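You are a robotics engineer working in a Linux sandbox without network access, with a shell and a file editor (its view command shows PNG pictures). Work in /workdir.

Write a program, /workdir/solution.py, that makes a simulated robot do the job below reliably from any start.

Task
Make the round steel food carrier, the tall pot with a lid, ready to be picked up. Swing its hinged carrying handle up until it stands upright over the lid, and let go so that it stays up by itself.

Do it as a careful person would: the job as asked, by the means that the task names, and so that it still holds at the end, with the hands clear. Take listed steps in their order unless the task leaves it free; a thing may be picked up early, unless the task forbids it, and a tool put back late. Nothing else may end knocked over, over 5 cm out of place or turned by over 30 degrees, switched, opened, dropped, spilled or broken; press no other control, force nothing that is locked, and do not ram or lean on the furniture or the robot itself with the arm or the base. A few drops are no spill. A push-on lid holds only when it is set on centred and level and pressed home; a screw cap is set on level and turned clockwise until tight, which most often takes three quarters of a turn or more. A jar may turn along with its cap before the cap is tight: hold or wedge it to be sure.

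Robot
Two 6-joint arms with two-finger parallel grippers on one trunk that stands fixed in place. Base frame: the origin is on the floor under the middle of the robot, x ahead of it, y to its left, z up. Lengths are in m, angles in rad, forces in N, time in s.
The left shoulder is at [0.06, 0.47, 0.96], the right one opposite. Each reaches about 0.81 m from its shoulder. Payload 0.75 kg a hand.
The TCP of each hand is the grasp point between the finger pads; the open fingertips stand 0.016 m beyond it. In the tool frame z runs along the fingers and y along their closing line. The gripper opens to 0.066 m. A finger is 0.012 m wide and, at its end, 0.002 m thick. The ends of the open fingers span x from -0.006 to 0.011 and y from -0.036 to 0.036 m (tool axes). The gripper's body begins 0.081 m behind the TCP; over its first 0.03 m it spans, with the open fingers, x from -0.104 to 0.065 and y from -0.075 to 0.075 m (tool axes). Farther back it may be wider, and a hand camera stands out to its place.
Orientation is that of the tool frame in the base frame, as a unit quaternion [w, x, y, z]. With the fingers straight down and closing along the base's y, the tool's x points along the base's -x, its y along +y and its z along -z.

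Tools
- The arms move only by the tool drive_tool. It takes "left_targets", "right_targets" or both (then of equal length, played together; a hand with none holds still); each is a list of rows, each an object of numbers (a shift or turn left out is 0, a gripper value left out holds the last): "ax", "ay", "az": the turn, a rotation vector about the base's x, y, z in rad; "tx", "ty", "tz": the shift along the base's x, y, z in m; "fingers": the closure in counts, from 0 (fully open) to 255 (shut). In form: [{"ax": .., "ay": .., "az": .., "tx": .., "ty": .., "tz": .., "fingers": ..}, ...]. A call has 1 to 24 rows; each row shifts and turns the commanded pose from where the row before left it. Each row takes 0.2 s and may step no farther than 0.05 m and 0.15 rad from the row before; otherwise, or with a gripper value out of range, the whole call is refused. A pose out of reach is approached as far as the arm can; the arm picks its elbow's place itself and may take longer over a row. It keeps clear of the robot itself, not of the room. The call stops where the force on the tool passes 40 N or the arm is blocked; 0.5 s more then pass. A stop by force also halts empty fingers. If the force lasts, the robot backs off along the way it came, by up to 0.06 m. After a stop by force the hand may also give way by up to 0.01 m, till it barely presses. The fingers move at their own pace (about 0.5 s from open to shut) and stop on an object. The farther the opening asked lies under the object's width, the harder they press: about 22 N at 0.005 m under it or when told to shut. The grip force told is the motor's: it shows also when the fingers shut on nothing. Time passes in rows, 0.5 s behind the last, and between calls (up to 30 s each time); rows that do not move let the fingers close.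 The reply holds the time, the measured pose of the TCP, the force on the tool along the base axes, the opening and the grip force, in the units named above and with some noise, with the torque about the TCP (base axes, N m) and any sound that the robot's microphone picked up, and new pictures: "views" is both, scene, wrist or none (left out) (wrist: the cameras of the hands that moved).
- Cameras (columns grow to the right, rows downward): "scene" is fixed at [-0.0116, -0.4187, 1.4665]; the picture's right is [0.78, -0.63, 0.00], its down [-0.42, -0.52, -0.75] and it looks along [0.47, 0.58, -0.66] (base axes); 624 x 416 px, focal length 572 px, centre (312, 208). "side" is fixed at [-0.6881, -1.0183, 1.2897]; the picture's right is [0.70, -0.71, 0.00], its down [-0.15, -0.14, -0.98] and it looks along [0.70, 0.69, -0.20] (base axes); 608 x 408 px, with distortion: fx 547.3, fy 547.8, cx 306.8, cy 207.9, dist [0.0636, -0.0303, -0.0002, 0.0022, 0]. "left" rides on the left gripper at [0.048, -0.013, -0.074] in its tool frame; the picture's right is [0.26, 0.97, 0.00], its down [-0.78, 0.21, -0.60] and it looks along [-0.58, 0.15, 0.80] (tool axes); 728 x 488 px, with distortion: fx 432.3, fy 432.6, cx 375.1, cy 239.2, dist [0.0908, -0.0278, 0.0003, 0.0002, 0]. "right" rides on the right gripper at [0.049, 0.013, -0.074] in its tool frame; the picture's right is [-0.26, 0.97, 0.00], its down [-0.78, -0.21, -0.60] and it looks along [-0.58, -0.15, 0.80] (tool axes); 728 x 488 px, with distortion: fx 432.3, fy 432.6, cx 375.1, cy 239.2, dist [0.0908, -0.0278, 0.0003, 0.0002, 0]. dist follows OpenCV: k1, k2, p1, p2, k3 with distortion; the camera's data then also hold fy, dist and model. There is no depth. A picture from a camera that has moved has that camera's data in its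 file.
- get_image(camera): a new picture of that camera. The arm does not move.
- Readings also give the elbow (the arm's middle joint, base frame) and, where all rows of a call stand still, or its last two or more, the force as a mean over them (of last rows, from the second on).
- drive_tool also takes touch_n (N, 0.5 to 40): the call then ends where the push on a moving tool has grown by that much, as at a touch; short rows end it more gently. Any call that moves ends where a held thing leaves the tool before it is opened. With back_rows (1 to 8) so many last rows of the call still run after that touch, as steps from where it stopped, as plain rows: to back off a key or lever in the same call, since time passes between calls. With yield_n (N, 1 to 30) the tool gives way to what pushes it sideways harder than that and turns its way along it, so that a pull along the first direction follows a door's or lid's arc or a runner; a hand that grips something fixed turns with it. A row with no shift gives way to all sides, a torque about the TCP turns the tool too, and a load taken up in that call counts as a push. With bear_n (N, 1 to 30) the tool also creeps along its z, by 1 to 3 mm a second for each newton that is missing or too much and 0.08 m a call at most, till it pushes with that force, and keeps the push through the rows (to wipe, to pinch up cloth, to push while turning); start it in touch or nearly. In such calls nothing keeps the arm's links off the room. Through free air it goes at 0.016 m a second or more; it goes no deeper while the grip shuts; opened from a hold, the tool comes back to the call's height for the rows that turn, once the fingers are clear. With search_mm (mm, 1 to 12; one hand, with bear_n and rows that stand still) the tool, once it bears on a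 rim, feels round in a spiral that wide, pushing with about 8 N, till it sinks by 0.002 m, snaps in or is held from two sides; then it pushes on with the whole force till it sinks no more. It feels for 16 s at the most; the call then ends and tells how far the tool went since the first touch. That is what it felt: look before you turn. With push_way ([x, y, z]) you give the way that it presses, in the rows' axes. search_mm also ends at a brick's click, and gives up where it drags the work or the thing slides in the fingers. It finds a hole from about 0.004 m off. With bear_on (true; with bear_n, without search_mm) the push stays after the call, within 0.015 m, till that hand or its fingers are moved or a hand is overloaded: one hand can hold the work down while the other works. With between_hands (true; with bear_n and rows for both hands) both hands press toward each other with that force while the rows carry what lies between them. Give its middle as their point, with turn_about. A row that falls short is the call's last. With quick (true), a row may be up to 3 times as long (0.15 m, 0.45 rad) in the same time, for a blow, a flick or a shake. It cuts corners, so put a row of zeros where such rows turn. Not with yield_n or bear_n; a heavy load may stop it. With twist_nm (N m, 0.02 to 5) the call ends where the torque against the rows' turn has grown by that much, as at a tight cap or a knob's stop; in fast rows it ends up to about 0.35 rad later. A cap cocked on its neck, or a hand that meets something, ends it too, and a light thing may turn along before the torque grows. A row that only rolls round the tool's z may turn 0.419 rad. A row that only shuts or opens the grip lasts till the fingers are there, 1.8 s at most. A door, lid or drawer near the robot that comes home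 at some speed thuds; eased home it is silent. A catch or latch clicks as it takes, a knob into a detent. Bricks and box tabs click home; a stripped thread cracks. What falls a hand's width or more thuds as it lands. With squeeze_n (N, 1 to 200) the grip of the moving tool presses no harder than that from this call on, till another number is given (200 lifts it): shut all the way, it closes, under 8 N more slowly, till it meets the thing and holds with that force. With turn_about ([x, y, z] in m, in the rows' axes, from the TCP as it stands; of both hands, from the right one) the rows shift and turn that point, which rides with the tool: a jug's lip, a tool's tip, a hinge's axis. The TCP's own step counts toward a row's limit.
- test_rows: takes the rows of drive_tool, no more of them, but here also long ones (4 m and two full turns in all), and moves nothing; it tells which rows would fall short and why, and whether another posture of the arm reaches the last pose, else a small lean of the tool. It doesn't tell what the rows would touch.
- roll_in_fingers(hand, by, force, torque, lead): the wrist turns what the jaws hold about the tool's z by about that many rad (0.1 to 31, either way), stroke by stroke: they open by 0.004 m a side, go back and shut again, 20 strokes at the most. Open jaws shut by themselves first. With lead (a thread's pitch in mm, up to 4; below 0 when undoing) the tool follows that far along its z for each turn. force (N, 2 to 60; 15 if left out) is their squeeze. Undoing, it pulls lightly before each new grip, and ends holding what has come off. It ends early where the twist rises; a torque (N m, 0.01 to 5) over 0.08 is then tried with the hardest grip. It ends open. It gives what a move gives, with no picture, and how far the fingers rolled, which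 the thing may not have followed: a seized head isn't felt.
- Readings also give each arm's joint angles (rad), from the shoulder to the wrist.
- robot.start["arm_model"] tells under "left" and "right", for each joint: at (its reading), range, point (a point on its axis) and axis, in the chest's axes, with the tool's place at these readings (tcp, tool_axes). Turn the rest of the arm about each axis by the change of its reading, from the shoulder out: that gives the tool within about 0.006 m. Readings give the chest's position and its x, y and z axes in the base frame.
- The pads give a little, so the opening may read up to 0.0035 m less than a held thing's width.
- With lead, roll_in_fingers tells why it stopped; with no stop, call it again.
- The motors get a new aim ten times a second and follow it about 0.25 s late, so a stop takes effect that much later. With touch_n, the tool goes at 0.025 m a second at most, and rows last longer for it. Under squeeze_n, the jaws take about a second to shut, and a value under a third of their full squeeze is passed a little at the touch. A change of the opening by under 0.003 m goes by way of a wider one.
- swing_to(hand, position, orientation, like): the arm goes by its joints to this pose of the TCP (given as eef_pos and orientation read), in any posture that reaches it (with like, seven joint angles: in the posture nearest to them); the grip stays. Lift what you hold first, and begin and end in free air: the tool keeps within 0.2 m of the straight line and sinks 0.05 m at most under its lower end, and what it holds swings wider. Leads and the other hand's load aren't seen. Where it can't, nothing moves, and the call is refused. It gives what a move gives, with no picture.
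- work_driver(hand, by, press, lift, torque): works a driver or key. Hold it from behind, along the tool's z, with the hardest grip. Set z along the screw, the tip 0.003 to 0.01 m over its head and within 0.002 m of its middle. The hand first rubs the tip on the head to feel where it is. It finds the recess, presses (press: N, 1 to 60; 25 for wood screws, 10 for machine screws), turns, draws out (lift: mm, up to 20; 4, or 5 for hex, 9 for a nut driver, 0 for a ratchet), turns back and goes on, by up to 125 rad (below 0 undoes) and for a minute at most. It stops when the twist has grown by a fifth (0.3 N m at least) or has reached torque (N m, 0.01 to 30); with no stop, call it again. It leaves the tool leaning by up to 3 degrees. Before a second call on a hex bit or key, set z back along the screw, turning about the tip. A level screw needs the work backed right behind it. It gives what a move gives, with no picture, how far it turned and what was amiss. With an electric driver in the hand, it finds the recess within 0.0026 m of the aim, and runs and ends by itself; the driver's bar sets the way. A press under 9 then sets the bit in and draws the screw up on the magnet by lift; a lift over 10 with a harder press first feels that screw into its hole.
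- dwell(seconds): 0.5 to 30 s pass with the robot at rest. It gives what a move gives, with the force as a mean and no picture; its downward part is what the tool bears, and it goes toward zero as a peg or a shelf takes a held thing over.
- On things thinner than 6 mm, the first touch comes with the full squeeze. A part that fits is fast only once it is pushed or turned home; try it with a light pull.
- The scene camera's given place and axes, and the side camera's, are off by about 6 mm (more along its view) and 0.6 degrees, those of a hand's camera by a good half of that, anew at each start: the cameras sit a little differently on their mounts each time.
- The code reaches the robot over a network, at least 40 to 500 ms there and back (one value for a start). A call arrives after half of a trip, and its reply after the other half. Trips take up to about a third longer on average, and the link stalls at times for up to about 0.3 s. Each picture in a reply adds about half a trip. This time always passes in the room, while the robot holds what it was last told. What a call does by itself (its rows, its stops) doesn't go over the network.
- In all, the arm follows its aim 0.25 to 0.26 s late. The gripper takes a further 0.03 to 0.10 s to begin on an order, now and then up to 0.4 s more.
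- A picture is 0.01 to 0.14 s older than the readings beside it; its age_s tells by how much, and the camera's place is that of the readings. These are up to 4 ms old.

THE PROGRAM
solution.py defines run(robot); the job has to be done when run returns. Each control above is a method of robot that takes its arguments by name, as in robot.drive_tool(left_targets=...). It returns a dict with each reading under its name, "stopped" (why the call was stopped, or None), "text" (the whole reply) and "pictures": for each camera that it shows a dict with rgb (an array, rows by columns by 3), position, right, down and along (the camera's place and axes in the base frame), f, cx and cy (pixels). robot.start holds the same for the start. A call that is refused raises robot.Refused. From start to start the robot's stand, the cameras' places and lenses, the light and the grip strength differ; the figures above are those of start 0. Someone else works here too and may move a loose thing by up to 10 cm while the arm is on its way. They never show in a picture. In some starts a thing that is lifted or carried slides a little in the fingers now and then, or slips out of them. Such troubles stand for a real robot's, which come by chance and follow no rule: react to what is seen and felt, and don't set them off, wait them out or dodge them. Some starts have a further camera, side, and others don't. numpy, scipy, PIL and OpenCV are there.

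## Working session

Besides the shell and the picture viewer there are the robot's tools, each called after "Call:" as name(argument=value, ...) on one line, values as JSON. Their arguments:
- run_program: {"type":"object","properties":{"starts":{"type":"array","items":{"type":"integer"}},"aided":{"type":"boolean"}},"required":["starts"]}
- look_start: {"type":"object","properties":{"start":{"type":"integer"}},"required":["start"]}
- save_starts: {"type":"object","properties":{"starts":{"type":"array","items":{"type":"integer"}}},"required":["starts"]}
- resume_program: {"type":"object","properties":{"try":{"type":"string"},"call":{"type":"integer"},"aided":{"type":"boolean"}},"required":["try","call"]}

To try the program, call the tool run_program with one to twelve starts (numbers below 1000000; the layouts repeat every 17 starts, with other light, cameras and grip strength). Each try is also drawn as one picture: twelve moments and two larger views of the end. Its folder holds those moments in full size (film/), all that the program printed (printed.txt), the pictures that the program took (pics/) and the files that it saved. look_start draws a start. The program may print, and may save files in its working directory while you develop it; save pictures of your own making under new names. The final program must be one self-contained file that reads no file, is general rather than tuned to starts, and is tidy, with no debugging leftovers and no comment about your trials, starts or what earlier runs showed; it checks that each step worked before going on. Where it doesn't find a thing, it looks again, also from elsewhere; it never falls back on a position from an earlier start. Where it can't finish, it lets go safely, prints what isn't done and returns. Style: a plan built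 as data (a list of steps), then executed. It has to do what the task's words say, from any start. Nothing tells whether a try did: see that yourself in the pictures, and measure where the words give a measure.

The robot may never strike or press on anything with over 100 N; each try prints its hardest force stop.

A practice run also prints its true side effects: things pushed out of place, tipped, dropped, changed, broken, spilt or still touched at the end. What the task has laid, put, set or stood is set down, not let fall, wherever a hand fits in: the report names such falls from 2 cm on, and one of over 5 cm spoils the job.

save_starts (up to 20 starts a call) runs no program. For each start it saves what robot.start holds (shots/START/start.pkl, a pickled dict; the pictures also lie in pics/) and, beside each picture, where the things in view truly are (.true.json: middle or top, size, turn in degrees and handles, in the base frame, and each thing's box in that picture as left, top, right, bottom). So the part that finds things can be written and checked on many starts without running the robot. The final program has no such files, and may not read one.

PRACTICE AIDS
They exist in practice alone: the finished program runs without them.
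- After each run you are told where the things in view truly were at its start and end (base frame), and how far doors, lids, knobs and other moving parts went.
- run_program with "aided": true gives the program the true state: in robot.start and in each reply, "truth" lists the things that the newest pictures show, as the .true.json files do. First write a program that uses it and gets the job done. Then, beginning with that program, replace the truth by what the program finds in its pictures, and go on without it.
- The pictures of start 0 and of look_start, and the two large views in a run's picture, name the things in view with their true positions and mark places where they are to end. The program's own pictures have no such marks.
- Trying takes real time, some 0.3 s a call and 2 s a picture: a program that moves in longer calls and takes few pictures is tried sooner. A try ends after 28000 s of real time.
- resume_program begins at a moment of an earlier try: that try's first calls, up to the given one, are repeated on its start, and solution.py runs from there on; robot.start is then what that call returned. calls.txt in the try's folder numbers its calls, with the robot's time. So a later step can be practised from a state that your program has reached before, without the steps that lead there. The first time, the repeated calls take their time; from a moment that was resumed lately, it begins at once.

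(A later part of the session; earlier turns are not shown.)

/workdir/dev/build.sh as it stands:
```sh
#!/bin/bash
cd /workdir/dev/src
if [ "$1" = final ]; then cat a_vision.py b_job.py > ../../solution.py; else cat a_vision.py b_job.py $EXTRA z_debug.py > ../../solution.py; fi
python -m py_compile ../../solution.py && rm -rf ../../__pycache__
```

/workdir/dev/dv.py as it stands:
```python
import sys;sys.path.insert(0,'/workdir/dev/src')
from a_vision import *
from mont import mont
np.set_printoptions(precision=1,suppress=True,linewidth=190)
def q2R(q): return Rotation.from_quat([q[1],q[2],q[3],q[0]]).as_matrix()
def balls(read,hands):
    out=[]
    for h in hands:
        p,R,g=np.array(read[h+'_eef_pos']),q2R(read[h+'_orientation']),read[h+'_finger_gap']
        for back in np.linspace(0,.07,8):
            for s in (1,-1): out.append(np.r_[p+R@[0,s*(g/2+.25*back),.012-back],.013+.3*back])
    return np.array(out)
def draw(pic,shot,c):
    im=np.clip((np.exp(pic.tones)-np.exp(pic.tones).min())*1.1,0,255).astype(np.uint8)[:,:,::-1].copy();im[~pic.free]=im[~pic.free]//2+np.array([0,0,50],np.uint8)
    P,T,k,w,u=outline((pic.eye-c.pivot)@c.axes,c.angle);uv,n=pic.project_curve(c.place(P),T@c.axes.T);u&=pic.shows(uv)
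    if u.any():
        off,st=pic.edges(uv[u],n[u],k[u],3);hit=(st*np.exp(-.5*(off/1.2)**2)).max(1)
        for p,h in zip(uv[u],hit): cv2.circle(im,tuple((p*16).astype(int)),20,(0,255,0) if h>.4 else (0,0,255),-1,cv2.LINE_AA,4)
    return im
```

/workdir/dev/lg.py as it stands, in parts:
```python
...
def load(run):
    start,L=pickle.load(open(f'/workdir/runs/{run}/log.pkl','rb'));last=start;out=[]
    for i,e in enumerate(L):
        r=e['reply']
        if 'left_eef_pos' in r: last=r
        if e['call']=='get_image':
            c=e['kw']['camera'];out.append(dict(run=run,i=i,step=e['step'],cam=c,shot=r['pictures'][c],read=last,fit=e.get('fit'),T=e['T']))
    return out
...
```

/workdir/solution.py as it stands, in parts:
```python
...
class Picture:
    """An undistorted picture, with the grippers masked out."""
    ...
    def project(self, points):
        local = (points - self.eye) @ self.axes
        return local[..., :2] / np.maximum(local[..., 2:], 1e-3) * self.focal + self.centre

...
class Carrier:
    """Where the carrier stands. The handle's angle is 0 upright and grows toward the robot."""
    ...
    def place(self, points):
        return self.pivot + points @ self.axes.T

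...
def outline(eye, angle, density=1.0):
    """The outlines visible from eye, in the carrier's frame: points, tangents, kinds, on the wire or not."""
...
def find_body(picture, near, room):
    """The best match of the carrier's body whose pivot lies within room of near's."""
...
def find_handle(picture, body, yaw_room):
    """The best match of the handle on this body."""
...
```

View /workdir/view/m.jpg

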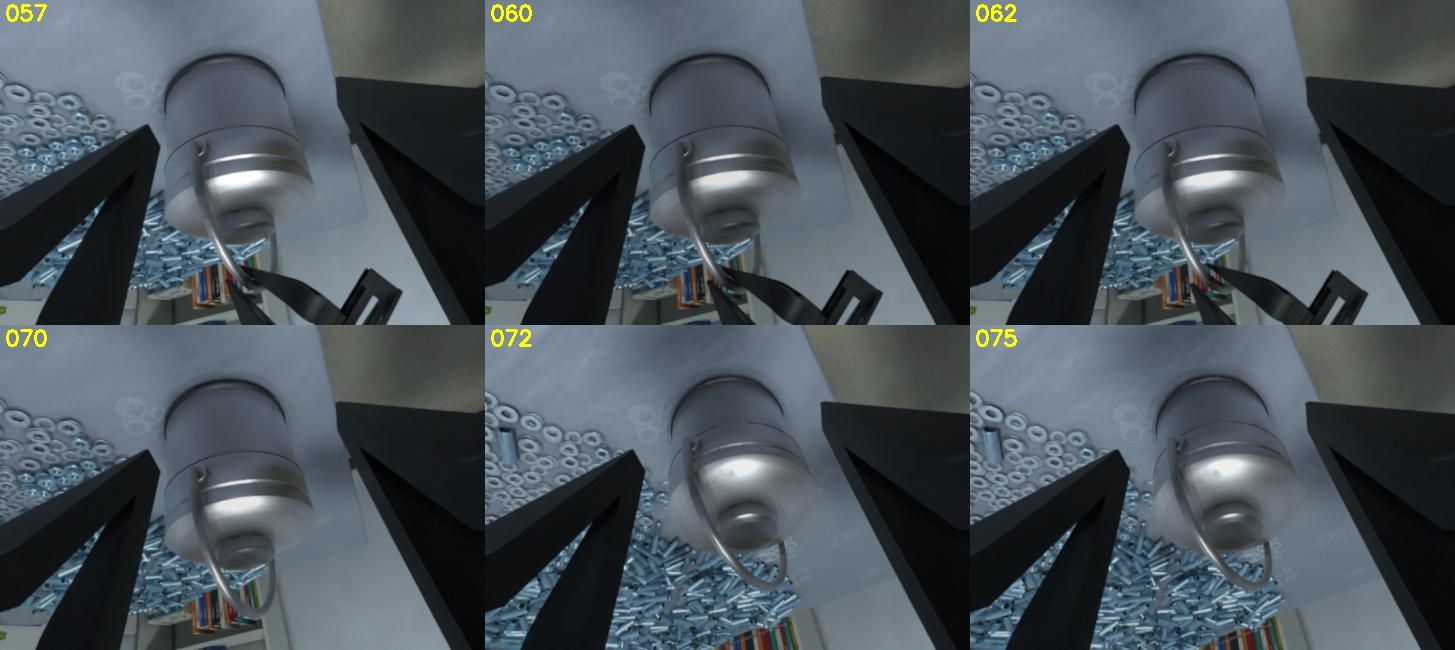

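Call:
run_program(starts=[37,651,2718,31415,88002,141421,223606,333331,500009,577215,693147,999983])

```text
start 37: the program ran to its end; ended at 100 s after 54 calls; force stops 0; side effects: none; picture: runs/011_start37/film.png
truly, at the start (base frame, m): food carrier handle middle [0.421, -0.05, 0.843], turned to 114.0 degrees (shut 114.0, open 0.0); food carrier lid middle [0.48, -0.05, 0.907], turned -90.0 degrees; steel food carrier middle [0.48, -0.05, 0.818], turned -90.0 degrees; washer middle [0.628, -0.15, 0.755], turned -54.0 degrees; washer middle [0.626, -0.148, 0.753], turned -67.0 degrees; washer middle [0.627, -0.147, 0.751], turned -84.0 degrees; washer middle [0.626, -0.108, 0.751], turned -47.0 degrees; washer middle [0.63, -0.104, 0.755], turned -87.0 degrees; washer middle [0.628, -0.102, 0.753], turned -49.0 degrees; hex nut middle [0.636, -0.127, 0.756], turned -35.0 degrees; washer middle [0.627, -0.07, 0.755], turned -67.0 degrees; washer middle [0.637, -0.127, 0.751], turned -37.0 degrees; washer middle [0.638, -0.09, 0.751], turned -52.0 degrees; washer middle [0.646, -0.163, 0.751], turned -45.0 degrees; hex nut middle [0.646, -0.07, 0.762], turned -65.0 degrees; washer middle [0.622, -0.023, 0.751], turned -62.0 degrees
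truly, at the end (base frame, m): food carrier handle middle [0.478, -0.048, 0.934], turned to 0.5 degrees (shut 114.0, open 0.0); food carrier lid middle [0.479, -0.048, 0.907], turned -90.0 degrees; steel food carrier middle [0.479, -0.048, 0.818], turned -90.0 degrees; steel sleeve middle [0.641, 0.231, 0.768], turned 128.0 degrees; steel sleeve middle [0.652, 0.243, 0.771], turned 48.0 degrees; cone bolt middle [0.668, 0.133, 0.756], turned 47.0 degrees; steel sleeve middle [0.664, 0.208, 0.757], turned -96.0 degrees; buried steel sleeve middle [0.654, 0.24, 0.757], turned 64.0 degrees; steel sleeve middle [0.672, 0.244, 0.771], turned 42.0 degrees; washer middle [0.622, -0.023, 0.751], turned -62.0 degrees; buried steel sleeve middle [0.66, 0.253, 0.757], turned 64.0 degrees; cone bolt middle [0.672, 0.222, 0.761], turned -95.0 degrees; steel sleeve middle [0.686, 0.175, 0.757], turned 127.0 degrees; hex nut middle [0.64, -0.012, 0.754], turned -53.0 degrees; steel sleeve middle [0.674, 0.261, 0.772], turned -126.0 degrees; washer middle [0.653, 0.011, 0.751], turned -42.0 degrees
truly, parts that move: food carrier handle turns from 114 (shut) to 0 (open) degrees: 114 at the start, 0.5 to 114 on the way, 0.5 at the end
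The handle stands by itself, 0.4 degrees from upright.

start 651: the program ran to its end; ended at 97 s after 54 calls; force stops 0; side effects: none; picture: runs/011_start651/film.png
truly, at the start (base frame, m): food carrier handle middle [0.471, 0.0, 0.843], turned to 114.0 degrees (shut 114.0, open 0.0); food carrier lid middle [0.53, 0.0, 0.907], turned -90.0 degrees; steel food carrier middle [0.53, 0.0, 0.818], turned -90.0 degrees; washer middle [0.678, -0.1, 0.755], turned -54.0 degrees; washer middle [0.676, -0.098, 0.753], turned -67.0 degrees; washer middle [0.677, -0.097, 0.751], turned -84.0 degrees; washer middle [0.676, -0.058, 0.751], turned -47.0 degrees; washer middle [0.679, -0.054, 0.755], turned -87.0 degrees; hex nut middle [0.686, -0.078, 0.756], turned -35.0 degrees
truly, at the end (base frame, m): food carrier handle middle [0.532, -0.001, 0.934], turned to 0.3 degrees (shut 114.0, open 0.0); food carrier lid middle [0.533, -0.001, 0.907], turned -92.0 degrees; steel food carrier middle [0.533, -0.001, 0.818], turned -92.0 degrees; washer middle [0.678, -0.1, 0.755], turned -54.0 degrees; washer middle [0.676, -0.098, 0.753], turned -67.0 degrees; washer middle [0.677, -0.097, 0.751], turned -84.0 degrees; hex nut middle [0.686, -0.078, 0.756], turned -35.0 degrees; washer middle [0.696, -0.113, 0.751], turned -45.0 degrees; washer middle [0.708, -0.155, 0.751], turned -44.0 degrees; washer middle [0.707, -0.132, 0.753], turned -87.0 degrees; washer middle [0.712, -0.155, 0.753], turned -46.0 degrees; washer middle [0.676, -0.058, 0.751], turned -47.0 degrees; washer middle [0.687, -0.077, 0.751], turned -37.0 degrees; washer middle [0.679, -0.054, 0.755], turned -87.0 degrees; washer middle [0.678, -0.052, 0.753], turned -49.0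 degrees; washer middle [0.712, -0.129, 0.751], turned -63.0 degrees
truly, parts that move: food carrier handle turns from 114 (shut) to 0 (open) degrees: 114 at the start, 0.3 to 114 on the way, 0.3 at the end
The handle stands by itself, 0.2 degrees from upright.

start 2718: the program ran to its end; ended at 96 s after 54 calls; force stops 0; side effects: none; picture: runs/011_start2718/film.png
truly, at the start (base frame, m): food carrier handle middle [0.471, 0.0, 0.843], turned to 114.0 degrees (shut 114.0, open 0.0); food carrier lid middle [0.53, 0.0, 0.907], turned -90.0 degrees; steel food carrier middle [0.53, 0.0, 0.818], turned -90.0 degrees
truly, at the end (base frame, m): food carrier handle middle [0.529, -0.001, 0.934], turned to 1.0 degrees (shut 114.0, open 0.0); food carrier lid middle [0.53, -0.001, 0.907], turned -89.0 degrees; steel food carrier middle [0.53, -0.001, 0.818], turned -89.0 degrees; washer middle [0.678, -0.1, 0.755], turned -54.0 degrees; washer middle [0.676, -0.098, 0.753], turned -67.0 degrees; washer middle [0.677, -0.097, 0.751], turned -84.0 degrees; hex nut middle [0.686, -0.078, 0.756], turned -35.0 degrees; washer middle [0.696, -0.113, 0.751], turned -45.0 degrees; washer middle [0.676, -0.058, 0.751], turned -47.0 degrees; washer middle [0.708, -0.155, 0.751], turned -44.0 degrees; washer middle [0.707, -0.132, 0.753], turned -87.0 degrees; washer middle [0.687, -0.077, 0.751], turned -37.0 degrees; washer middle [0.679, -0.054, 0.755], turned -87.0 degrees; washer middle [0.712, -0.155, 0.753], turned -46.0 degrees; washer middle [0.678, -0.052, 0.753], turned -49.0 degrees; washer middle [0.718, -0.176, 0.755], turned -68.0 degrees
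truly, parts that move: food carrier handle turns from 114 (shut) to 0 (open) degrees: 114 at the start, 1 to 114 on the way, 1 at the end
The handle stands by itself, 0.6 degrees from upright.

start 31415: the program ran to its end; ended at 110 s after 53 calls; force stops 0; side effects: none; picture: runs/011_start31415/film.png
truly, at the start (base frame, m): food carrier handle middle [0.471, 0.0, 0.843], turned to 114.0 degrees (shut 114.0, open 0.0); food carrier lid middle [0.53, 0.0, 0.907], turned -90.0 degrees; steel food carrier middle [0.53, 0.0, 0.818], turned -90.0 degrees
truly, at the end (base frame, m): food carrier handle middle [0.525, 0.002, 0.934], turned to 4.2 degrees (shut 114.0, open 0.0); food carrier lid middle [0.53, 0.002, 0.907], turned -90.0 degrees; steel food carrier middle [0.53, 0.002, 0.818], turned -90.0 degrees; steel sleeve middle [0.691, 0.281, 0.768], turned 128.0 degrees; steel sleeve middle [0.702, 0.293, 0.771], turned 48.0 degrees; cone bolt middle [0.718, 0.183, 0.756], turned 47.0 degrees; steel sleeve middle [0.714, 0.258, 0.757], turned -96.0 degrees; washer middle [0.672, 0.027, 0.751], turned -62.0 degrees; hex nut middle [0.69, 0.038, 0.754], turned -53.0 degrees; steel sleeve middle [0.722, 0.294, 0.771], turned 42.0 degrees; washer middle [0.703, 0.061, 0.751], turned -42.0 degrees; cone bolt middle [0.722, 0.271, 0.761], turned -95.0 degrees; steel sleeve middle [0.736, 0.225, 0.757], turned 127.0 degrees; steel sleeve middle [0.724, 0.31, 0.772], turned -126.0 degrees; hex nut middle [0.716, 0.033, 0.762], turned -59.0 degrees; steel sleeve middle [0.699, 0.359, 0.764], turned 114.0 degrees
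truly, parts that move: food carrier handle turns from 114 (shut) to 0 (open) degrees: 114 at the start, 4.2 to 114 on the way, 4.2 at the end
The handle stands by itself, 3.9 degrees from upright.

start 88002: the program ran to its end; ended at 109 s after 54 calls; force stops 0; side effects: none; picture: runs/011_start88002/film.png
truly, at the start (base frame, m): food carrier handle middle [0.471, 0.05, 0.843], turned to 114.0 degrees (shut 114.0, open 0.0); food carrier lid middle [0.53, 0.05, 0.907], turned -90.0 degrees; steel food carrier middle [0.53, 0.05, 0.818], turned -90.0 degrees; washer middle [0.672, 0.077, 0.751], turned -62.0 degrees; steel sleeve middle [0.691, 0.331, 0.768], turned 128.0 degrees; hex nut middle [0.69, 0.088, 0.754], turned -53.0 degrees; washer middle [0.678, -0.05, 0.755], turned -54.0 degrees; washer middle [0.676, -0.048, 0.753], turned -67.0 degrees; washer middle [0.677, -0.047, 0.751], turned -84.0 degrees; washer middle [0.676, -0.008, 0.751], turned -47.0 degrees; washer middle [0.68, -0.004, 0.755], turned -87.0 degrees; washer middle [0.703, 0.111, 0.751], turned -42.0 degrees; cone bolt middle [0.718, 0.233, 0.756], turned 47.0 degrees; hex nut middle [0.686, -0.027, 0.756], turned -35.0 degrees; washer middle [0.677, 0.03, 0.755], turned -67.0 degrees; steel sleeve middle [0.702, 0.343, 0.771], turned 48.0 degrees
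truly, at the end (base frame, m): food carrier handle middle [0.536, 0.045, 0.934], turned to 0.5 degrees (shut 114.0, open 0.0); food carrier lid middle [0.536, 0.045, 0.907], turned -92.0 degrees; steel food carrier middle [0.536, 0.045, 0.818], turned -92.0 degrees; washer middle [0.678, -0.05, 0.755], turned -54.0 degrees; washer middle [0.676, -0.048, 0.753], turned -67.0 degrees; washer middle [0.677, -0.047, 0.751], turned -84.0 degrees; hex nut middle [0.686, -0.027, 0.756], turned -35.0 degrees; washer middle [0.696, -0.063, 0.751], turned -45.0 degrees; washer middle [0.676, -0.008, 0.751], turned -47.0 degrees; washer middle [0.687, -0.027, 0.751], turned -37.0 degrees; washer middle [0.708, -0.105, 0.751], turned -44.0 degrees; washer middle [0.68, -0.004, 0.755], turned -87.0 degrees; washer middle [0.707, -0.082, 0.753], turned -87.0 degrees; washer middle [0.678, -0.002, 0.753], turned -49.0 degrees; washer middle [0.712, -0.104, 0.753], turned -46.0 degrees; washer middle [0.718, -0.126, 0.755], turned -68.0 degrees
truly, parts that move: food carrier handle turns from 114 (shut) to 0 (open) degrees: 114 at the start, 0.5 to 114 on the way, 0.5 at the end
The handle stands by itself, 0.2 degrees from upright.

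start 141421: the program ran to its end; ended at 135 s after 60 calls; force stops 0; side effects: none; picture: runs/011_start141421/film.png
truly, at the start (base frame, m): food carrier handle middle [0.471, 0.0, 0.843], turned to 114.0 degrees (shut 114.0, open 0.0); food carrier lid middle [0.53, 0.0, 0.907], turned -90.0 degrees; steel food carrier middle [0.53, 0.0, 0.818], turned -90.0 degrees
truly, at the end (base frame, m): food carrier handle middle [0.531, -0.002, 0.934], turned to 0.8 degrees (shut 114.0, open 0.0); food carrier lid middle [0.532, -0.002, 0.907], turned -87.0 degrees; steel food carrier middle [0.532, -0.002, 0.818], turned -87.0 degrees; washer middle [0.678, -0.1, 0.755], turned -54.0 degrees; washer middle [0.676, -0.098, 0.753], turned -67.0 degrees; washer middle [0.677, -0.097, 0.751], turned -84.0 degrees; washer middle [0.696, -0.113, 0.751], turned -45.0 degrees; washer middle [0.708, -0.155, 0.751], turned -44.0 degrees; hex nut middle [0.686, -0.078, 0.756], turned -35.0 degrees; washer middle [0.707, -0.132, 0.753], turned -87.0 degrees; washer middle [0.712, -0.155, 0.753], turned -46.0 degrees; washer middle [0.687, -0.077, 0.751], turned -37.0 degrees; washer middle [0.676, -0.058, 0.751], turned -47.0 degrees; washer middle [0.679, -0.054, 0.755], turned -87.0 degrees; washer middle [0.712, -0.129, 0.751], turned -63.0 degrees; washer middle [0.678, -0.052, 0.753], turned -49.0 degrees
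truly, parts that move: food carrier handle turns from 114 (shut) to 0 (open) degrees: 114 at the start, 0.8 to 114 on the way, 0.8 at the end
The handle stands by itself, 0.7 degrees from upright.

start 223606: the program ran to its end; ended at 98 s after 55 calls; force stops 0; side effects: none; picture: runs/011_start223606/film.png
truly, at the start (base frame, m): food carrier handle middle [0.471, 0.0, 0.843], turned to 114.0 degrees (shut 114.0, open 0.0); food carrier lid middle [0.53, 0.0, 0.907], turned -90.0 degrees; steel food carrier middle [0.53, 0.0, 0.818], turned -90.0 degrees
truly, at the end (base frame, m): food carrier handle middle [0.532, -0.003, 0.934], turned to -0.7 degrees (shut 114.0, open 0.0); food carrier lid middle [0.531, -0.003, 0.907], turned -92.0 degrees; steel food carrier middle [0.531, -0.003, 0.818], turned -92.0 degrees; washer middle [0.678, -0.1, 0.755], turned -54.0 degrees; washer middle [0.676, -0.098, 0.753], turned -67.0 degrees; washer middle [0.677, -0.097, 0.751], turned -84.0 degrees; hex nut middle [0.686, -0.078, 0.756], turned -35.0 degrees; washer middle [0.696, -0.113, 0.751], turned -45.0 degrees; washer middle [0.708, -0.155, 0.751], turned -44.0 degrees; washer middle [0.707, -0.132, 0.753], turned -87.0 degrees; washer middle [0.676, -0.058, 0.751], turned -47.0 degrees; washer middle [0.687, -0.077, 0.751], turned -37.0 degrees; washer middle [0.712, -0.155, 0.753], turned -46.0 degrees; washer middle [0.679, -0.054, 0.755], turned -87.0 degrees; washer middle [0.678, -0.052, 0.753], turned -49.0 degrees; washer middle [0.712, -0.129, 0.751], turned -63.0 degrees
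truly, parts that move: food carrier handle turns from 114 (shut) to 0 (open) degrees: 114 at the start, -0.7 to 114 on the way, -0.7 at the end
The handle stands by itself, 0.9 degrees from upright.

start 333331: the program ran to its end; ended at 106 s after 54 calls; force stops 0; side effects: none; picture: runs/011_start333331/film.png
truly, at the start (base frame, m): food carrier handle middle [0.471, 0.0, 0.843], turned to 114.0 degrees (shut 114.0, open 0.0); food carrier lid middle [0.53, 0.0, 0.907], turned -90.0 degrees; steel food carrier middle [0.53, 0.0, 0.818], turned -90.0 degrees
truly, at the end (base frame, m): food carrier handle middle [0.533, 0.0, 0.934], turned to 0.5 degrees (shut 114.0, open 0.0); food carrier lid middle [0.534, 0.0, 0.907], turned -91.0 degrees; steel food carrier middle [0.534, 0.0, 0.818], turned -91.0 degrees; steel sleeve middle [0.691, 0.281, 0.768], turned 128.0 degrees; steel sleeve middle [0.702, 0.293, 0.771], turned 48.0 degrees; cone bolt middle [0.718, 0.183, 0.756], turned 47.0 degrees; steel sleeve middle [0.714, 0.258, 0.757], turned -96.0 degrees; buried steel sleeve middle [0.704, 0.29, 0.757], turned 64.0 degrees; steel sleeve middle [0.722, 0.294, 0.771], turned 42.0 degrees; buried steel sleeve middle [0.71, 0.302, 0.757], turned 64.0 degrees; washer middle [0.672, 0.027, 0.751], turned -62.0 degrees; cone bolt middle [0.722, 0.271, 0.761], turned -95.0 degrees; steel sleeve middle [0.736, 0.225, 0.757], turned 127.0 degrees; steel sleeve middle [0.724, 0.31, 0.772], turned -126.0 degrees; hex nut middle [0.69, 0.038, 0.754], turned -53.0 degrees; washer middle [0.703, 0.061, 0.751], turned -42.0 degrees
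truly, parts that move: food carrier handle turns from 114 (shut) to 0 (open) degrees: 114 at the start, 0.5 to 114 on the way, 0.5 at the end
The handle stands by itself, 0.4 degrees from upright.

start 500009: the program ran to its end; ended at 101 s after 54 calls; force stops 0; side effects: none; picture: runs/011_start500009/film.png
truly, at the start (base frame, m): food carrier handle middle [0.471, 0.0, 0.843], turned to 114.0 degrees (shut 114.0, open 0.0); food carrier lid middle [0.53, 0.0, 0.907], turned -90.0 degrees; steel food carrier middle [0.53, 0.0, 0.818], turned -90.0 degrees
truly, at the end (base frame, m): food carrier handle middle [0.529, 0.002, 0.934], turned to 0.8 degrees (shut 114.0, open 0.0); food carrier lid middle [0.53, 0.002, 0.907], turned -90.0 degrees; steel food carrier middle [0.53, 0.002, 0.818], turned -90.0 degrees; steel sleeve middle [0.691, 0.281, 0.768], turned 128.0 degrees; steel sleeve middle [0.702, 0.293, 0.771], turned 48.0 degrees; washer middle [0.672, 0.027, 0.751], turned -62.0 degrees; steel sleeve middle [0.722, 0.294, 0.771], turned 42.0 degrees; hex nut middle [0.69, 0.038, 0.754], turned -53.0 degrees; washer middle [0.703, 0.061, 0.751], turned -42.0 degrees; steel sleeve middle [0.699, 0.359, 0.764], turned 114.0 degrees; hex nut middle [0.716, 0.033, 0.762], turned -59.0 degrees; cone bolt middle [0.754, 0.144, 0.763], turned 24.0 degrees; washer middle [0.676, -0.018, 0.753], turned -34.0 degrees; washer middle [0.677, -0.02, 0.755], turned -67.0 degrees; hex nut middle [0.713, 0.028, 0.754], turned -67.0 degrees; hex nut middle [0.693, -0.002, 0.754], turned -66.0 degrees
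truly, parts that move: food carrier handle turns from 114 (shut) to 0 (open) degrees: 114 at the start, 0.8 to 114 on the way, 0.8 at the end
The handle stands by itself, 0.8 degrees from upright.

start 577215: the program ran to its end; ended at 97 s after 55 calls; force stops 0; side effects: none; picture: runs/011_start577215/film.png
truly, at the start (base frame, m): food carrier handle middle [0.471, 0.0, 0.843], turned to 114.0 degrees (shut 114.0, open 0.0); food carrier lid middle [0.53, 0.0, 0.907], turned -90.0 degrees; steel food carrier middle [0.53, 0.0, 0.818], turned -90.0 degrees; washer middle [0.678, -0.1, 0.755], turned -54.0 degrees; washer middle [0.676, -0.098, 0.753], turned -67.0 degrees; washer middle [0.677, -0.097, 0.751], turned -84.0 degrees
truly, at the end (base frame, m): food carrier handle middle [0.527, -0.003, 0.934], turned to 0.4 degrees (shut 114.0, open 0.0); food carrier lid middle [0.528, -0.003, 0.907], turned -87.0 degrees; steel food carrier middle [0.528, -0.003, 0.818], turned -87.0 degrees; washer middle [0.678, -0.1, 0.755], turned -54.0 degrees; washer middle [0.676, -0.098, 0.753], turned -67.0 degrees; washer middle [0.677, -0.097, 0.751], turned -84.0 degrees; washer middle [0.696, -0.113, 0.751], turned -45.0 degrees; hex nut middle [0.686, -0.078, 0.756], turned -35.0 degrees; washer middle [0.708, -0.155, 0.751], turned -44.0 degrees; washer middle [0.707, -0.132, 0.753], turned -87.0 degrees; washer middle [0.712, -0.155, 0.753], turned -46.0 degrees; washer middle [0.676, -0.058, 0.751], turned -47.0 degrees; washer middle [0.687, -0.077, 0.751], turned -37.0 degrees; washer middle [0.718, -0.176, 0.755], turned -68.0 degrees; washer middle [0.679, -0.054, 0.755], turned -87.0 degrees; washer middle [0.678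, -0.052, 0.753], turned -49.0 degrees
truly, parts that move: food carrier handle turns from 114 (shut) to 0 (open) degrees: 114 at the start, 0.4 to 114 on the way, 0.4 at the end
The handle stands by itself, 0.3 degrees from upright.

start 693147: the program ran to its end; ended at 110 s after 54 calls; force stops 0; side effects: none; picture: runs/011_start693147/film.png
truly, at the start (base frame, m): food carrier handle middle [0.421, -0.05, 0.843], turned to 114.0 degrees (shut 114.0, open 0.0); food carrier lid middle [0.48, -0.05, 0.907], turned -90.0 degrees; steel food carrier middle [0.48, -0.05, 0.818], turned -90.0 degrees; steel sleeve middle [0.641, 0.231, 0.768], turned 128.0 degrees; hex nut middle [0.64, -0.012, 0.754], turned -53.0 degrees; cone bolt middle [0.668, 0.133, 0.756], turned 47.0 degrees; washer middle [0.653, 0.011, 0.751], turned -42.0 degrees; steel sleeve middle [0.652, 0.243, 0.771], turned 48.0 degrees; washer middle [0.627, -0.07, 0.755], turned -67.0 degrees; hex nut middle [0.643, -0.052, 0.754], turned -66.0 degrees; hex nut middle [0.666, -0.017, 0.762], turned -59.0 degrees; steel sleeve middle [0.664, 0.208, 0.757], turned -96.0 degrees; buried steel sleeve middle [0.654, 0.24, 0.757], turned 64.0 degrees; hex nut middle [0.646, -0.07, 0.762], turned -65.0 degrees; hex nut middle [0.663, -0.022, 0.754], turned -67.0 degrees; washer middle [0.628, -0.15, 0.755], turned -54.0 degrees
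truly, at the end (base frame, m): food carrier handle middle [0.479, -0.049, 0.934], turned to 0.7 degrees (shut 114.0, open 0.0); food carrier lid middle [0.479, -0.049, 0.907], turned -89.0 degrees; steel food carrier middle [0.479, -0.049, 0.818], turned -89.0 degrees; steel sleeve middle [0.641, 0.231, 0.768], turned 128.0 degrees; steel sleeve middle [0.652, 0.243, 0.771], turned 48.0 degrees; steel sleeve middle [0.664, 0.208, 0.757], turned -96.0 degrees; steel sleeve middle [0.672, 0.244, 0.771], turned 42.0 degrees; washer middle [0.622, -0.023, 0.751], turned -62.0 degrees; cone bolt middle [0.672, 0.222, 0.761], turned -95.0 degrees; steel sleeve middle [0.674, 0.261, 0.772], turned -126.0 degrees; hex nut middle [0.64, -0.012, 0.754], turned -53.0 degrees; washer middle [0.653, 0.011, 0.751], turned -42.0 degrees; steel sleeve middle [0.649, 0.309, 0.764], turned 114.0 degrees; buried steel sleeve middle [0.672, 0.277, 0.763], turned 101.0 degrees; buried steel sleeve middle [0.663, 0.29, 0.757], turned 86.0 degrees; cone bolt middle [0.693, 0.258, 0.771], turned 74.0 degrees
truly, parts that move: food carrier handle turns from 114 (shut) to 0 (open) degrees: 114 at the start, 0.7 to 114 on the way, 0.7 at the end
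The handle stands by itself, 0.5 degrees from upright.

start 999983: the program ran to its end; ended at 96 s after 55 calls; force stops 0; side effects: none; picture: runs/011_start999983/film.png
truly, at the start (base frame, m): food carrier handle middle [0.421, -0.05, 0.843], turned to 114.0 degrees (shut 114.0, open 0.0); food carrier lid middle [0.48, -0.05, 0.907], turned -90.0 degrees; steel food carrier middle [0.48, -0.05, 0.818], turned -90.0 degrees; washer middle [0.628, -0.15, 0.755], turned -54.0 degrees; washer middle [0.626, -0.148, 0.753], turned -67.0 degrees; washer middle [0.627, -0.147, 0.751], turned -84.0 degrees; hex nut middle [0.636, -0.128, 0.756], turned -35.0 degrees; washer middle [0.626, -0.108, 0.751], turned -47.0 degrees; washer middle [0.629, -0.104, 0.755], turned -87.0 degrees; washer middle [0.628, -0.102, 0.753], turned -49.0 degrees; washer middle [0.637, -0.127, 0.751], turned -37.0 degrees; washer middle [0.646, -0.163, 0.751], turned -45.0 degrees; washer middle [0.627, -0.07, 0.755], turned -67.0 degrees; washer middle [0.657, -0.182, 0.753], turned -87.0 degrees; washer middle [0.638, -0.09, 0.751], turned -52.0 degrees; washer middle [0.658, -0.205, 0.751], turned -44.0 degrees
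truly, at the end (base frame, m): food carrier handle middle [0.48, -0.049, 0.934], turned to 1.0 degrees (shut 114.0, open 0.0); food carrier lid middle [0.481, -0.049, 0.907], turned -89.0 degrees; steel food carrier middle [0.481, -0.049, 0.818], turned -89.0 degrees; steel sleeve middle [0.641, 0.231, 0.768], turned 128.0 degrees; steel sleeve middle [0.652, 0.243, 0.771], turned 48.0 degrees; cone bolt middle [0.668, 0.133, 0.756], turned 47.0 degrees; steel sleeve middle [0.664, 0.208, 0.757], turned -96.0 degrees; buried steel sleeve middle [0.654, 0.24, 0.757], turned 64.0 degrees; washer middle [0.622, -0.023, 0.751], turned -62.0 degrees; steel sleeve middle [0.672, 0.244, 0.771], turned 42.0 degrees; hex nut middle [0.64, -0.012, 0.754], turned -53.0 degrees; washer middle [0.653, 0.011, 0.751], turned -42.0 degrees; buried steel sleeve middle [0.66, 0.252, 0.757], turned 64.0 degrees; cone bolt middle [0.672, 0.221, 0.761], turned -95.0 degrees; steel sleeve middle [0.686, 0.175, 0.757], turned 127.0 degrees; steel sleeve middle [0.674, 0.26, 0.772], turned -126.0 degrees
truly, parts that move: food carrier handle turns from 114 (shut) to 0 (open) degrees: 114 at the start, 1 to 114 on the way, 1 at the end
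The handle stands by itself, 0.9 degrees from upright.
```

```bash
cd /workdir; cat > dev/refit.py <<'E'
import cv2,numpy as np,json,sys,glob,os
sys.dont_write_bytecode=True
sys.path.insert(0,'/workdir')
import solution as S
from PIL import Image
d=sys.argv[1]+'/pics/';n=int(sys.argv[2]);ims=[]
fs=sorted(glob.glob(d+'*.png'));cam=fs[-1].split('_')[-1]
for f in [f for f in fs if f.endswith(cam)][-n:]:
    j=json.load(open(f[:-4]+'.json'));rgb=np.array(Image.open(f).convert('RGB'));j['rgb']=rgb
    P=S.Picture(j,np.array([[0,0,-5,0.01]]))
    b=S.find_body(P,S.Carrier(np.array([0.52,0,0.87])),(0.09,0.09,0.04));c=S.find_handle(P,b,10*S.DEG)
    print(os.path.basename(f),'body %.2f handle %.2f angle %.1f'%(b.body_score,c.handle_score,c.angle/S.DEG),np.round(c.pivot*1000,1),np.round(np.degrees(S.Rotation.from_matrix(c.axes).as_rotvec()),1))
    pts,_,_,w,v=S.outline((P.eye-c.pivot)@c.axes,c.angle);px=P.project(c.place(pts[v]))
    im=cv2.resize(rgb[:,:,::-1],None,fx=2,fy=2)
    for p in px[::2]: cv2.circle(im,(int(p[0]*2+1),int(p[1]*2+1)),1,(0,255,0),-1)
    cx,cy=(px.mean(0)*2).astype(int);im=cv2.getRectSubPix(im,(480,680),(float(cx),float(cy)+30))
    cv2.putText(im,os.path.basename(f),(5,20),0,0.7,(0,255,255),2);ims.append(im)
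cv2.imwrite('/workdir/view/m.jpg',np.hstack(ims[-4:]))
E
python dev/refit.py runs/011_start141421 12; tail -32 runs/011_start141421/calls.txt | tr '\n' ';'; echo; python dev/refit.py runs/011_start31415 8; tail -22 runs/011_start31415/calls.txt | tr '\n' ';'
```

```text
035_right.png body 0.63 handle 0.46 angle 84.9 [533.3  -8.3 874.9] [2.  0.9 1.1]
040_right.png body 0.65 handle 0.31 angle 57.6 [536.7 -10.2 875.1] [2.1 0.9 1.2]
043_right.png body 0.61 handle 0.37 angle 56.0 [533.9  -7.7 876.2] [2.2 0.3 1.3]
045_right.png body 0.67 handle 0.32 angle 55.1 [538.2  -8.9 876. ] [2.  0.7 1.4]
050_right.png body 0.68 handle 0.30 angle 39.2 [538.3  -8.4 875.4] [1.8 0.7 0.4]
055_right.png body 0.66 handle 0.35 angle 15.2 [538.2  -8.4 875.4] [1.7 0.7 0.1]
058_right.png body 0.63 handle 0.37 angle 14.8 [537.1 -10.1 875.8] [2.1 0.8 0.1]
062_right.png body 0.61 handle 0.34 angle 3.8 [537.   -9.8 876.2] [ 2.3  0.9 -0. ]
064_right.png body 0.63 handle 0.31 angle 0.9 [537.   -9.7 876. ] [ 2.2  0.9 -0.1]
067_right.png body 0.63 handle 0.27 angle 0.6 [537.2  -9.6 875.8] [ 2.2  0.9 -0.1]
074_right.png body 0.62 handle 0.46 angle 0.6 [537.   -9.7 875.8] [ 2.2  0.9 -0.1]
077_right.png body 0.62 handle 0.43 angle 0.7 [536.9  -9.7 875.9] [ 2.2  0.9 -0.1]
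29 69.6 s drive_tool;30 72.0 s drive_tool;31 72.4 s get_image;32 75.8 s drive_tool;33 76.4 s get_image;34 79.9 s drive_tool;35 80.4 s get_image;36 84.2 s drive_tool;37 86.7 s drive_tool;38 88.7 s drive_tool;39 89.2 s get_image;40 93.1 s drive_tool;41 95.3 s drive_tool;42 97.5 s drive_tool;43 98.0 s get_image;44 101.2 s drive_tool;45 101.7 s get_image;46 105.4 s drive_tool;47 107.5 s drive_tool;48 108.0 s get_image;49 111.5 s drive_tool;50 112.0 s get_image;51 115.0 s drive_tool;52 115.6 s get_image;53 118.6 s drive_tool;54 120.8 s drive_tool;55 123.4 s drive_tool;56 126.0 s drive_tool;57 128.6 s drive_tool;58 129.1 s get_image;59 133.7 s dwell;60 134.1 s get_image;
035_left.png body 0.64 handle 0.61 angle 89.0 [513.8  -3.1 856.6] [ 1.5 -2.9  9.9]
041_left.png body 0.70 handle 0.36 angle 57.6 [513.8  -3.4 856.4] [ 2.  -2.5 -6.8]
046_left.png body 0.72 handle 0.47 angle 35.4 [513.8  -3.1 856.6] [ 1.9 -2.6 -6.5]
051_left.png body 0.70 handle 0.32 angle 15.6 [513.9  -3.5 856.3] [ 2.  -2.5 -6.2]
055_left.png body 0.70 handle 0.26 angle 8.7 [513.8  -3.5 856.3] [ 2.  -2.5 -9.5]
058_left.png body 0.71 handle 0.32 angle 3.8 [513.8  -3.7 856. ] [ 2.  -2.6 -5.9]
066_left.png body 0.71 handle 0.30 angle 4.0 [513.8  -3.5 856.3] [ 2.  -2.5 -5.9]
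068_left.png body 0.71 handle 0.31 angle 3.9 [513.8  -3.5 856.3] [ 2.  -2.5 -5.9]
32 66.3 s get_image;33 69.9 s drive_tool;34 72.0 s drive_tool;35 74.0 s drive_tool;36 74.3 s get_image;37 77.7 s drive_tool;38 79.8 s drive_tool;39 81.6 s drive_tool;40 81.9 s get_image;41 85.4 s drive_tool;42 87.2 s drive_tool;43 87.6 s get_image;44 91.2 s drive_tool;45 91.6 s get_image;46 94.9 s drive_tool;47 97.0 s drive_tool;48 99.4 s drive_tool;49 101.7 s drive_tool;50 103.9 s drive_tool;51 104.2 s get_image;52 109.0 s dwell;53 109.3 s get_image;
```

View /workdir/view/m.jpg

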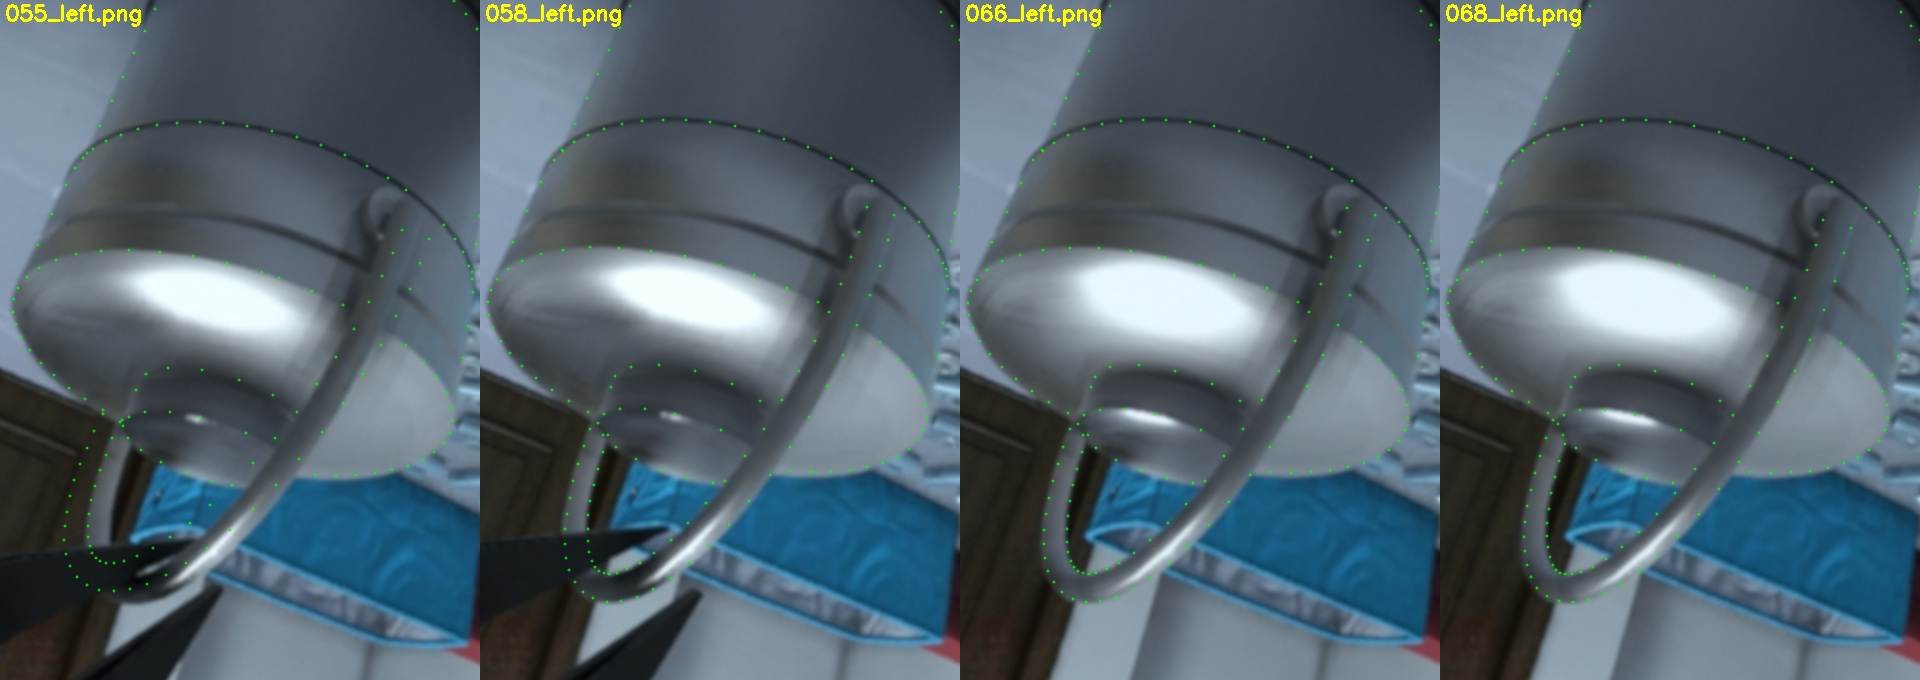

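```bash
cd /workdir/dev; cp ../solution.py solution_v1.py; cp -r src src_v1; ./build.sh; cat lg.py; ls ../runs
```

```text
from dv import *
import pickle,glob
def load(run):
    start,L=pickle.load(open(f'/workdir/runs/{run}/log.pkl','rb'));last=start;out=[]
    for i,e in enumerate(L):
        r=e['reply']
        if 'left_eef_pos' in r: last=r
        if e['call']=='get_image':
            c=e['kw']['camera'];out.append(dict(run=run,i=i,step=e['step'],cam=c,shot=r['pictures'][c],read=last,fit=e.get('fit'),T=e['T']))
    return out
def pic(x): return Picture(x['shot'],balls(x['read'],['left','right']))
def car(x): return Carrier(**x['fit'])
def worker(X): return [x for x in X if x['step']=='face the handle'][1]['cam']
002_start2
003_start2
004_start2
005_start0
005_start1
005_start13
005_start5
005_start7
005_start9
006_start7
007_start0
007_start1
007_start10
007_start11
007_start13
007_start2
007_start3
007_start4
007_start5
007_start6
007_start8
007_start9
008_start0
008_start1
008_start10
008_start11
008_start2
008_start3
008_start4
008_start5
008_start6
008_start8
008_start9
009_start1003
009_start114
009_start116
009_start117
009_start118
009_start2021
009_start30007
009_start41234
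009_start55555
009_start60606
009_start777777
009_start812345
010_start128843
010_start15002
010_start203
010_start264901
010_start390017
010_start4519
010_start481516
010_start623420
010_start73111
010_start735998
010_start954321
010_start9876
011_start141421
011_start223606
011_start2718
011_start31415
011_start333331
011_start37
011_start500009
011_start577215
011_start651
011_start693147
011_start88002
011_start999983
```

Call:
run_program(starts=[31415,141421,73111], aided=true)

```text
start 31415: the program ran to its end; ended at 110 s after 55 calls; force stops 0; side effects: none; picture: runs/012_start31415/film.png
truly, at the start (base frame, m): food carrier handle middle [0.471, 0.0, 0.843], turned to 114.0 degrees (shut 114.0, open 0.0); food carrier lid middle [0.53, 0.0, 0.907], turned -90.0 degrees; steel food carrier middle [0.53, 0.0, 0.818], turned -90.0 degrees
truly, at the end (base frame, m): food carrier handle middle [0.531, 0.003, 0.934], turned to 0.2 degrees (shut 114.0, open 0.0); food carrier lid middle [0.532, 0.003, 0.907], turned -90.0 degrees; steel food carrier middle [0.532, 0.003, 0.818], turned -90.0 degrees; steel sleeve middle [0.691, 0.281, 0.768], turned 128.0 degrees; steel sleeve middle [0.702, 0.293, 0.771], turned 48.0 degrees; cone bolt middle [0.718, 0.183, 0.756], turned 47.0 degrees; steel sleeve middle [0.714, 0.258, 0.757], turned -96.0 degrees; washer middle [0.672, 0.027, 0.751], turned -62.0 degrees; hex nut middle [0.69, 0.038, 0.754], turned -53.0 degrees; steel sleeve middle [0.722, 0.294, 0.771], turned 42.0 degrees; washer middle [0.703, 0.061, 0.751], turned -42.0 degrees; cone bolt middle [0.722, 0.271, 0.761], turned -95.0 degrees; steel sleeve middle [0.736, 0.225, 0.757], turned 127.0 degrees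; steel sleeve middle [0.724, 0.31, 0.772], turned -126.0 degrees; hex nut middle [0.716, 0.033, 0.762], turned -59.0 degrees; steel sleeve middle [0.699, 0.359, 0.764], turned 114.0 degrees
truly, parts that move: food carrier handle turns from 114 (shut) to 0 (open) degrees: 114 at the start, 0.2 to 114 on the way, 0.2 at the end
The handle stands by itself, 0.0 degrees from upright.

start 141421: the program ran to its end; ended at 125 s after 57 calls; force stops 0; side effects: none; picture: runs/012_start141421/film.png
truly, at the start (base frame, m): food carrier handle middle [0.471, 0.0, 0.843], turned to 114.0 degrees (shut 114.0, open 0.0); food carrier lid middle [0.53, 0.0, 0.907], turned -90.0 degrees; steel food carrier middle [0.53, 0.0, 0.818], turned -90.0 degrees
truly, at the end (base frame, m): food carrier handle middle [0.532, -0.003, 0.934], turned to 1.1 degrees (shut 114.0, open 0.0); food carrier lid middle [0.534, -0.003, 0.907], turned -86.0 degrees; steel food carrier middle [0.534, -0.003, 0.818], turned -86.0 degrees; washer middle [0.678, -0.1, 0.755], turned -54.0 degrees; washer middle [0.676, -0.098, 0.753], turned -67.0 degrees; washer middle [0.677, -0.097, 0.751], turned -84.0 degrees; hex nut middle [0.686, -0.078, 0.756], turned -35.0 degrees; washer middle [0.696, -0.113, 0.751], turned -45.0 degrees; washer middle [0.687, -0.077, 0.751], turned -37.0 degrees; washer middle [0.707, -0.132, 0.753], turned -87.0 degrees; washer middle [0.708, -0.155, 0.751], turned -44.0 degrees; washer middle [0.712, -0.155, 0.753], turned -46.0 degrees; washer middle [0.712, -0.129, 0.751], turned -63.0 degrees; washer middle [0.677, -0.02, 0.755], turned -67.0 degrees; washer middle [0.718, -0.176, 0.755], turned -68.0 degrees; washer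 middle [0.713, -0.105, 0.755], turned -59.0 degrees
truly, parts that move: food carrier handle turns from 114 (shut) to 0 (open) degrees: 114 at the start, 1.1 to 114 on the way, 1.1 at the end
The handle stands by itself, 0.7 degrees from upright.

start 73111: the program ran to its end; ended at 101 s after 59 calls; force stops 0; side effects: none; picture: runs/012_start73111/film.png
truly, at the start (base frame, m): food carrier handle middle [0.471, 0.0, 0.843], turned to 114.0 degrees (shut 114.0, open 0.0); food carrier lid middle [0.53, 0.0, 0.907], turned -90.0 degrees; steel food carrier middle [0.53, 0.0, 0.818], turned -90.0 degrees; washer middle [0.678, -0.1, 0.755], turned -54.0 degrees; washer middle [0.676, -0.098, 0.753], turned -67.0 degrees
truly, at the end (base frame, m): food carrier handle middle [0.531, -0.002, 0.934], turned to -0.7 degrees (shut 114.0, open 0.0); food carrier lid middle [0.53, -0.002, 0.907], turned -89.0 degrees; steel food carrier middle [0.53, -0.002, 0.818], turned -89.0 degrees; washer middle [0.678, -0.1, 0.755], turned -54.0 degrees; washer middle [0.676, -0.098, 0.753], turned -67.0 degrees; washer middle [0.677, -0.097, 0.751], turned -84.0 degrees; hex nut middle [0.686, -0.077, 0.756], turned -35.0 degrees; washer middle [0.676, -0.058, 0.751], turned -47.0 degrees; washer middle [0.68, -0.054, 0.755], turned -87.0 degrees; washer middle [0.678, -0.052, 0.753], turned -49.0 degrees; washer middle [0.696, -0.113, 0.751], turned -45.0 degrees; washer middle [0.687, -0.077, 0.751], turned -37.0 degrees; washer middle [0.707, -0.132, 0.753], turned -87.0 degrees; washer middle [0.708, -0.155, 0.751], turned -44.0 degrees; washer middle [0.712, -0.154, 0.753], turned -46.0 degrees; washer middle [0.677, -0.02,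 0.755], turned -67.0 degrees
truly, parts that move: food carrier handle turns from 114 (shut) to 0 (open) degrees: 114 at the start, -0.7 to 114 on the way, -0.7 at the end
The handle stands by itself, 1.1 degrees from upright.
```

```bash
cd /workdir; cp dev/solution_v1.py solution.py; for s in 31415 141421; do grep -E "^#|rec" runs/012_start$s/debug.txt | tail -24 | cut -c1-130; done
```

```text
    rec r p [524.   -3.2 870.9] r [ 0.1 -1.1  1.1] th 113.5 b 0.60 w 0.49 | true 114.0 [530.   0. 869.]
# 9 draw near the handle
    rec l p [513.5  -4.8 856.5] r [ 1.8 -2.7 -4.2] th 114.0 b 0.73 w 0.73 | true 114.0 [530.   0. 869.]
# 12 line up with the handle
    rec l p [513.6  -5.  856.6] r [ 1.8 -2.7 -4.5] th 113.9 b 0.72 w 0.73 | true 114.0 [530.   0. 869.]
# 15 pinch the handle
    rec l p [513.3  -4.9 856.7] r [ 1.8 -2.7 -4. ] th 114.1 b 0.71 w 0.63 | true 114.0 [530.   0. 869.]
# 21 lift the handle off the carrier's side
# 25 loosen the grip
    rec l p [515.6  -2.8 856.3] r [ 1.8 -2.8  5.5] th 87.6 b 0.69 w 0.59 | true 86.4 [532.   3. 869.]
# 27 swing the handle to 60 degrees
    rec l p [515.3  -2.5 856.7] r [ 2.  -2.5 -6.5] th 57.6 b 0.73 w 0.38 | true 58.1 [532.   3. 869.]
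# 32 swing the handle to 35 degrees
    rec l p [515.3  -2.5 856.8] r [ 1.9 -2.6 -5.4] th 34.9 b 0.74 w 0.50 | true 35.8 [532.   3. 869.]
# 36 swing the handle to 15 degrees
    rec l p [515.1  -2.5 856.8] r [ 1.9 -2.6 -5.7] th 15.5 b 0.72 w 0.37 | true 16.0 [532.   3. 869.]
# 40 set the handle upright
    rec l p [515.4  -3.  856.1] r [ 2.  -2.5 -5.5] th 3.4 b 0.74 w 0.39 | true 3.9 [532.   3. 869.]
    rec l p [515.3  -2.9 856.4] r [ 2.  -2.6 -5.5] th 0.2 b 0.73 w 0.41 | true 0.5 [532.   3. 869.]
# 45 let go
    rec l p [515.3  -3.1 856.1] r [ 2.1 -2.6 -5.5] th -0.2 b 0.73 w 0.45 | true 0.2 [532.   3. 869.]
# 52 confirm that the handle stays up
    rec l p [515.   -3.3 856. ] r [ 2.1 -2.5 -5.6] th 0.0 b 0.75 w 0.50 | true 0.2 [532.   3. 869.]
    rec l p [515.   -3.4 855.9] r [ 2.1 -2.5 -5.7] th 0.0 b 0.74 w 0.52 | true 0.2 [532.   3. 869.]
# 9 draw near the handle
    rec r p [534.2  -8.4 875.5] r [ 2.3  1.  -4.7] th 114.3 b 0.65 w 0.55 | true 114.0 [530.   0. 869.]
# 12 line up with the handle
    rec r p [534.2  -8.4 875.7] r [ 2.3  1.  -4.9] th 114.3 b 0.66 w 0.61 | true 114.0 [530.   0. 869.]
# 15 pinch the handle
    rec r p [535.4  -8.6 875.4] r [ 2.2  0.9 -3.9] th 113.9 b 0.65 w 0.38 | true 114.0 [531.  -1. 869.]
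# 21 lift the handle off the carrier's side
# 25 loosen the grip
    rec r p [533.   -8.8 874.9] r [  1.9   1.2 -14.1] th 87.4 b 0.66 w 0.61 | true 86.1 [528.  -1. 869.]
# 27 swing the handle to 60 degrees
    rec r None | true 60.0 [533.  -3. 869.]
    rec r p [535.2  -8.6 876.3] r [2.  0.3 0.6] th 58.2 b 0.64 w 0.45 | true 58.9 [533.  -3. 869.]
# 34 swing the handle to 35 degrees
    rec r p [535.1  -8.6 876.6] r [2.1 0.3 0. ] th 37.7 b 0.66 w 0.37 | true 38.7 [533.  -3. 869.]
# 38 swing the handle to 15 degrees
    rec r p [535.1  -8.3 876.1] r [2.  0.3 0.3] th 15.4 b 0.62 w 0.35 | true 16.1 [534.  -3. 869.]
# 42 set the handle upright
    rec r p [535.1  -8.5 876. ] r [2.1 0.3 0.4] th 3.5 b 0.59 w 0.47 | true 4.0 [534.  -3. 869.]
    rec r p [535.2  -8.5 876.2] r [2.1 0.3 0.5] th 0.8 b 0.58 w 0.46 | true 1.2 [534.  -3. 869.]
# 47 let go
    rec r p [535.1  -8.6 876.1] r [2.  0.3 0.3] th 0.6 b 0.57 w 0.44 | true 1.1 [534.  -3. 869.]
# 54 confirm that the handle stays up
    rec r p [535.   -8.5 876.3] r [2.1 0.3 0.4] th 0.7 b 0.60 w 0.37 | true 1.1 [534.  -3. 869.]
    rec r p [535.   -8.5 876.2] r [2.1 0.3 0.4] th 0.7 b 0.60 w 0.38 | true 1.1 [534.  -3. 869.]
```

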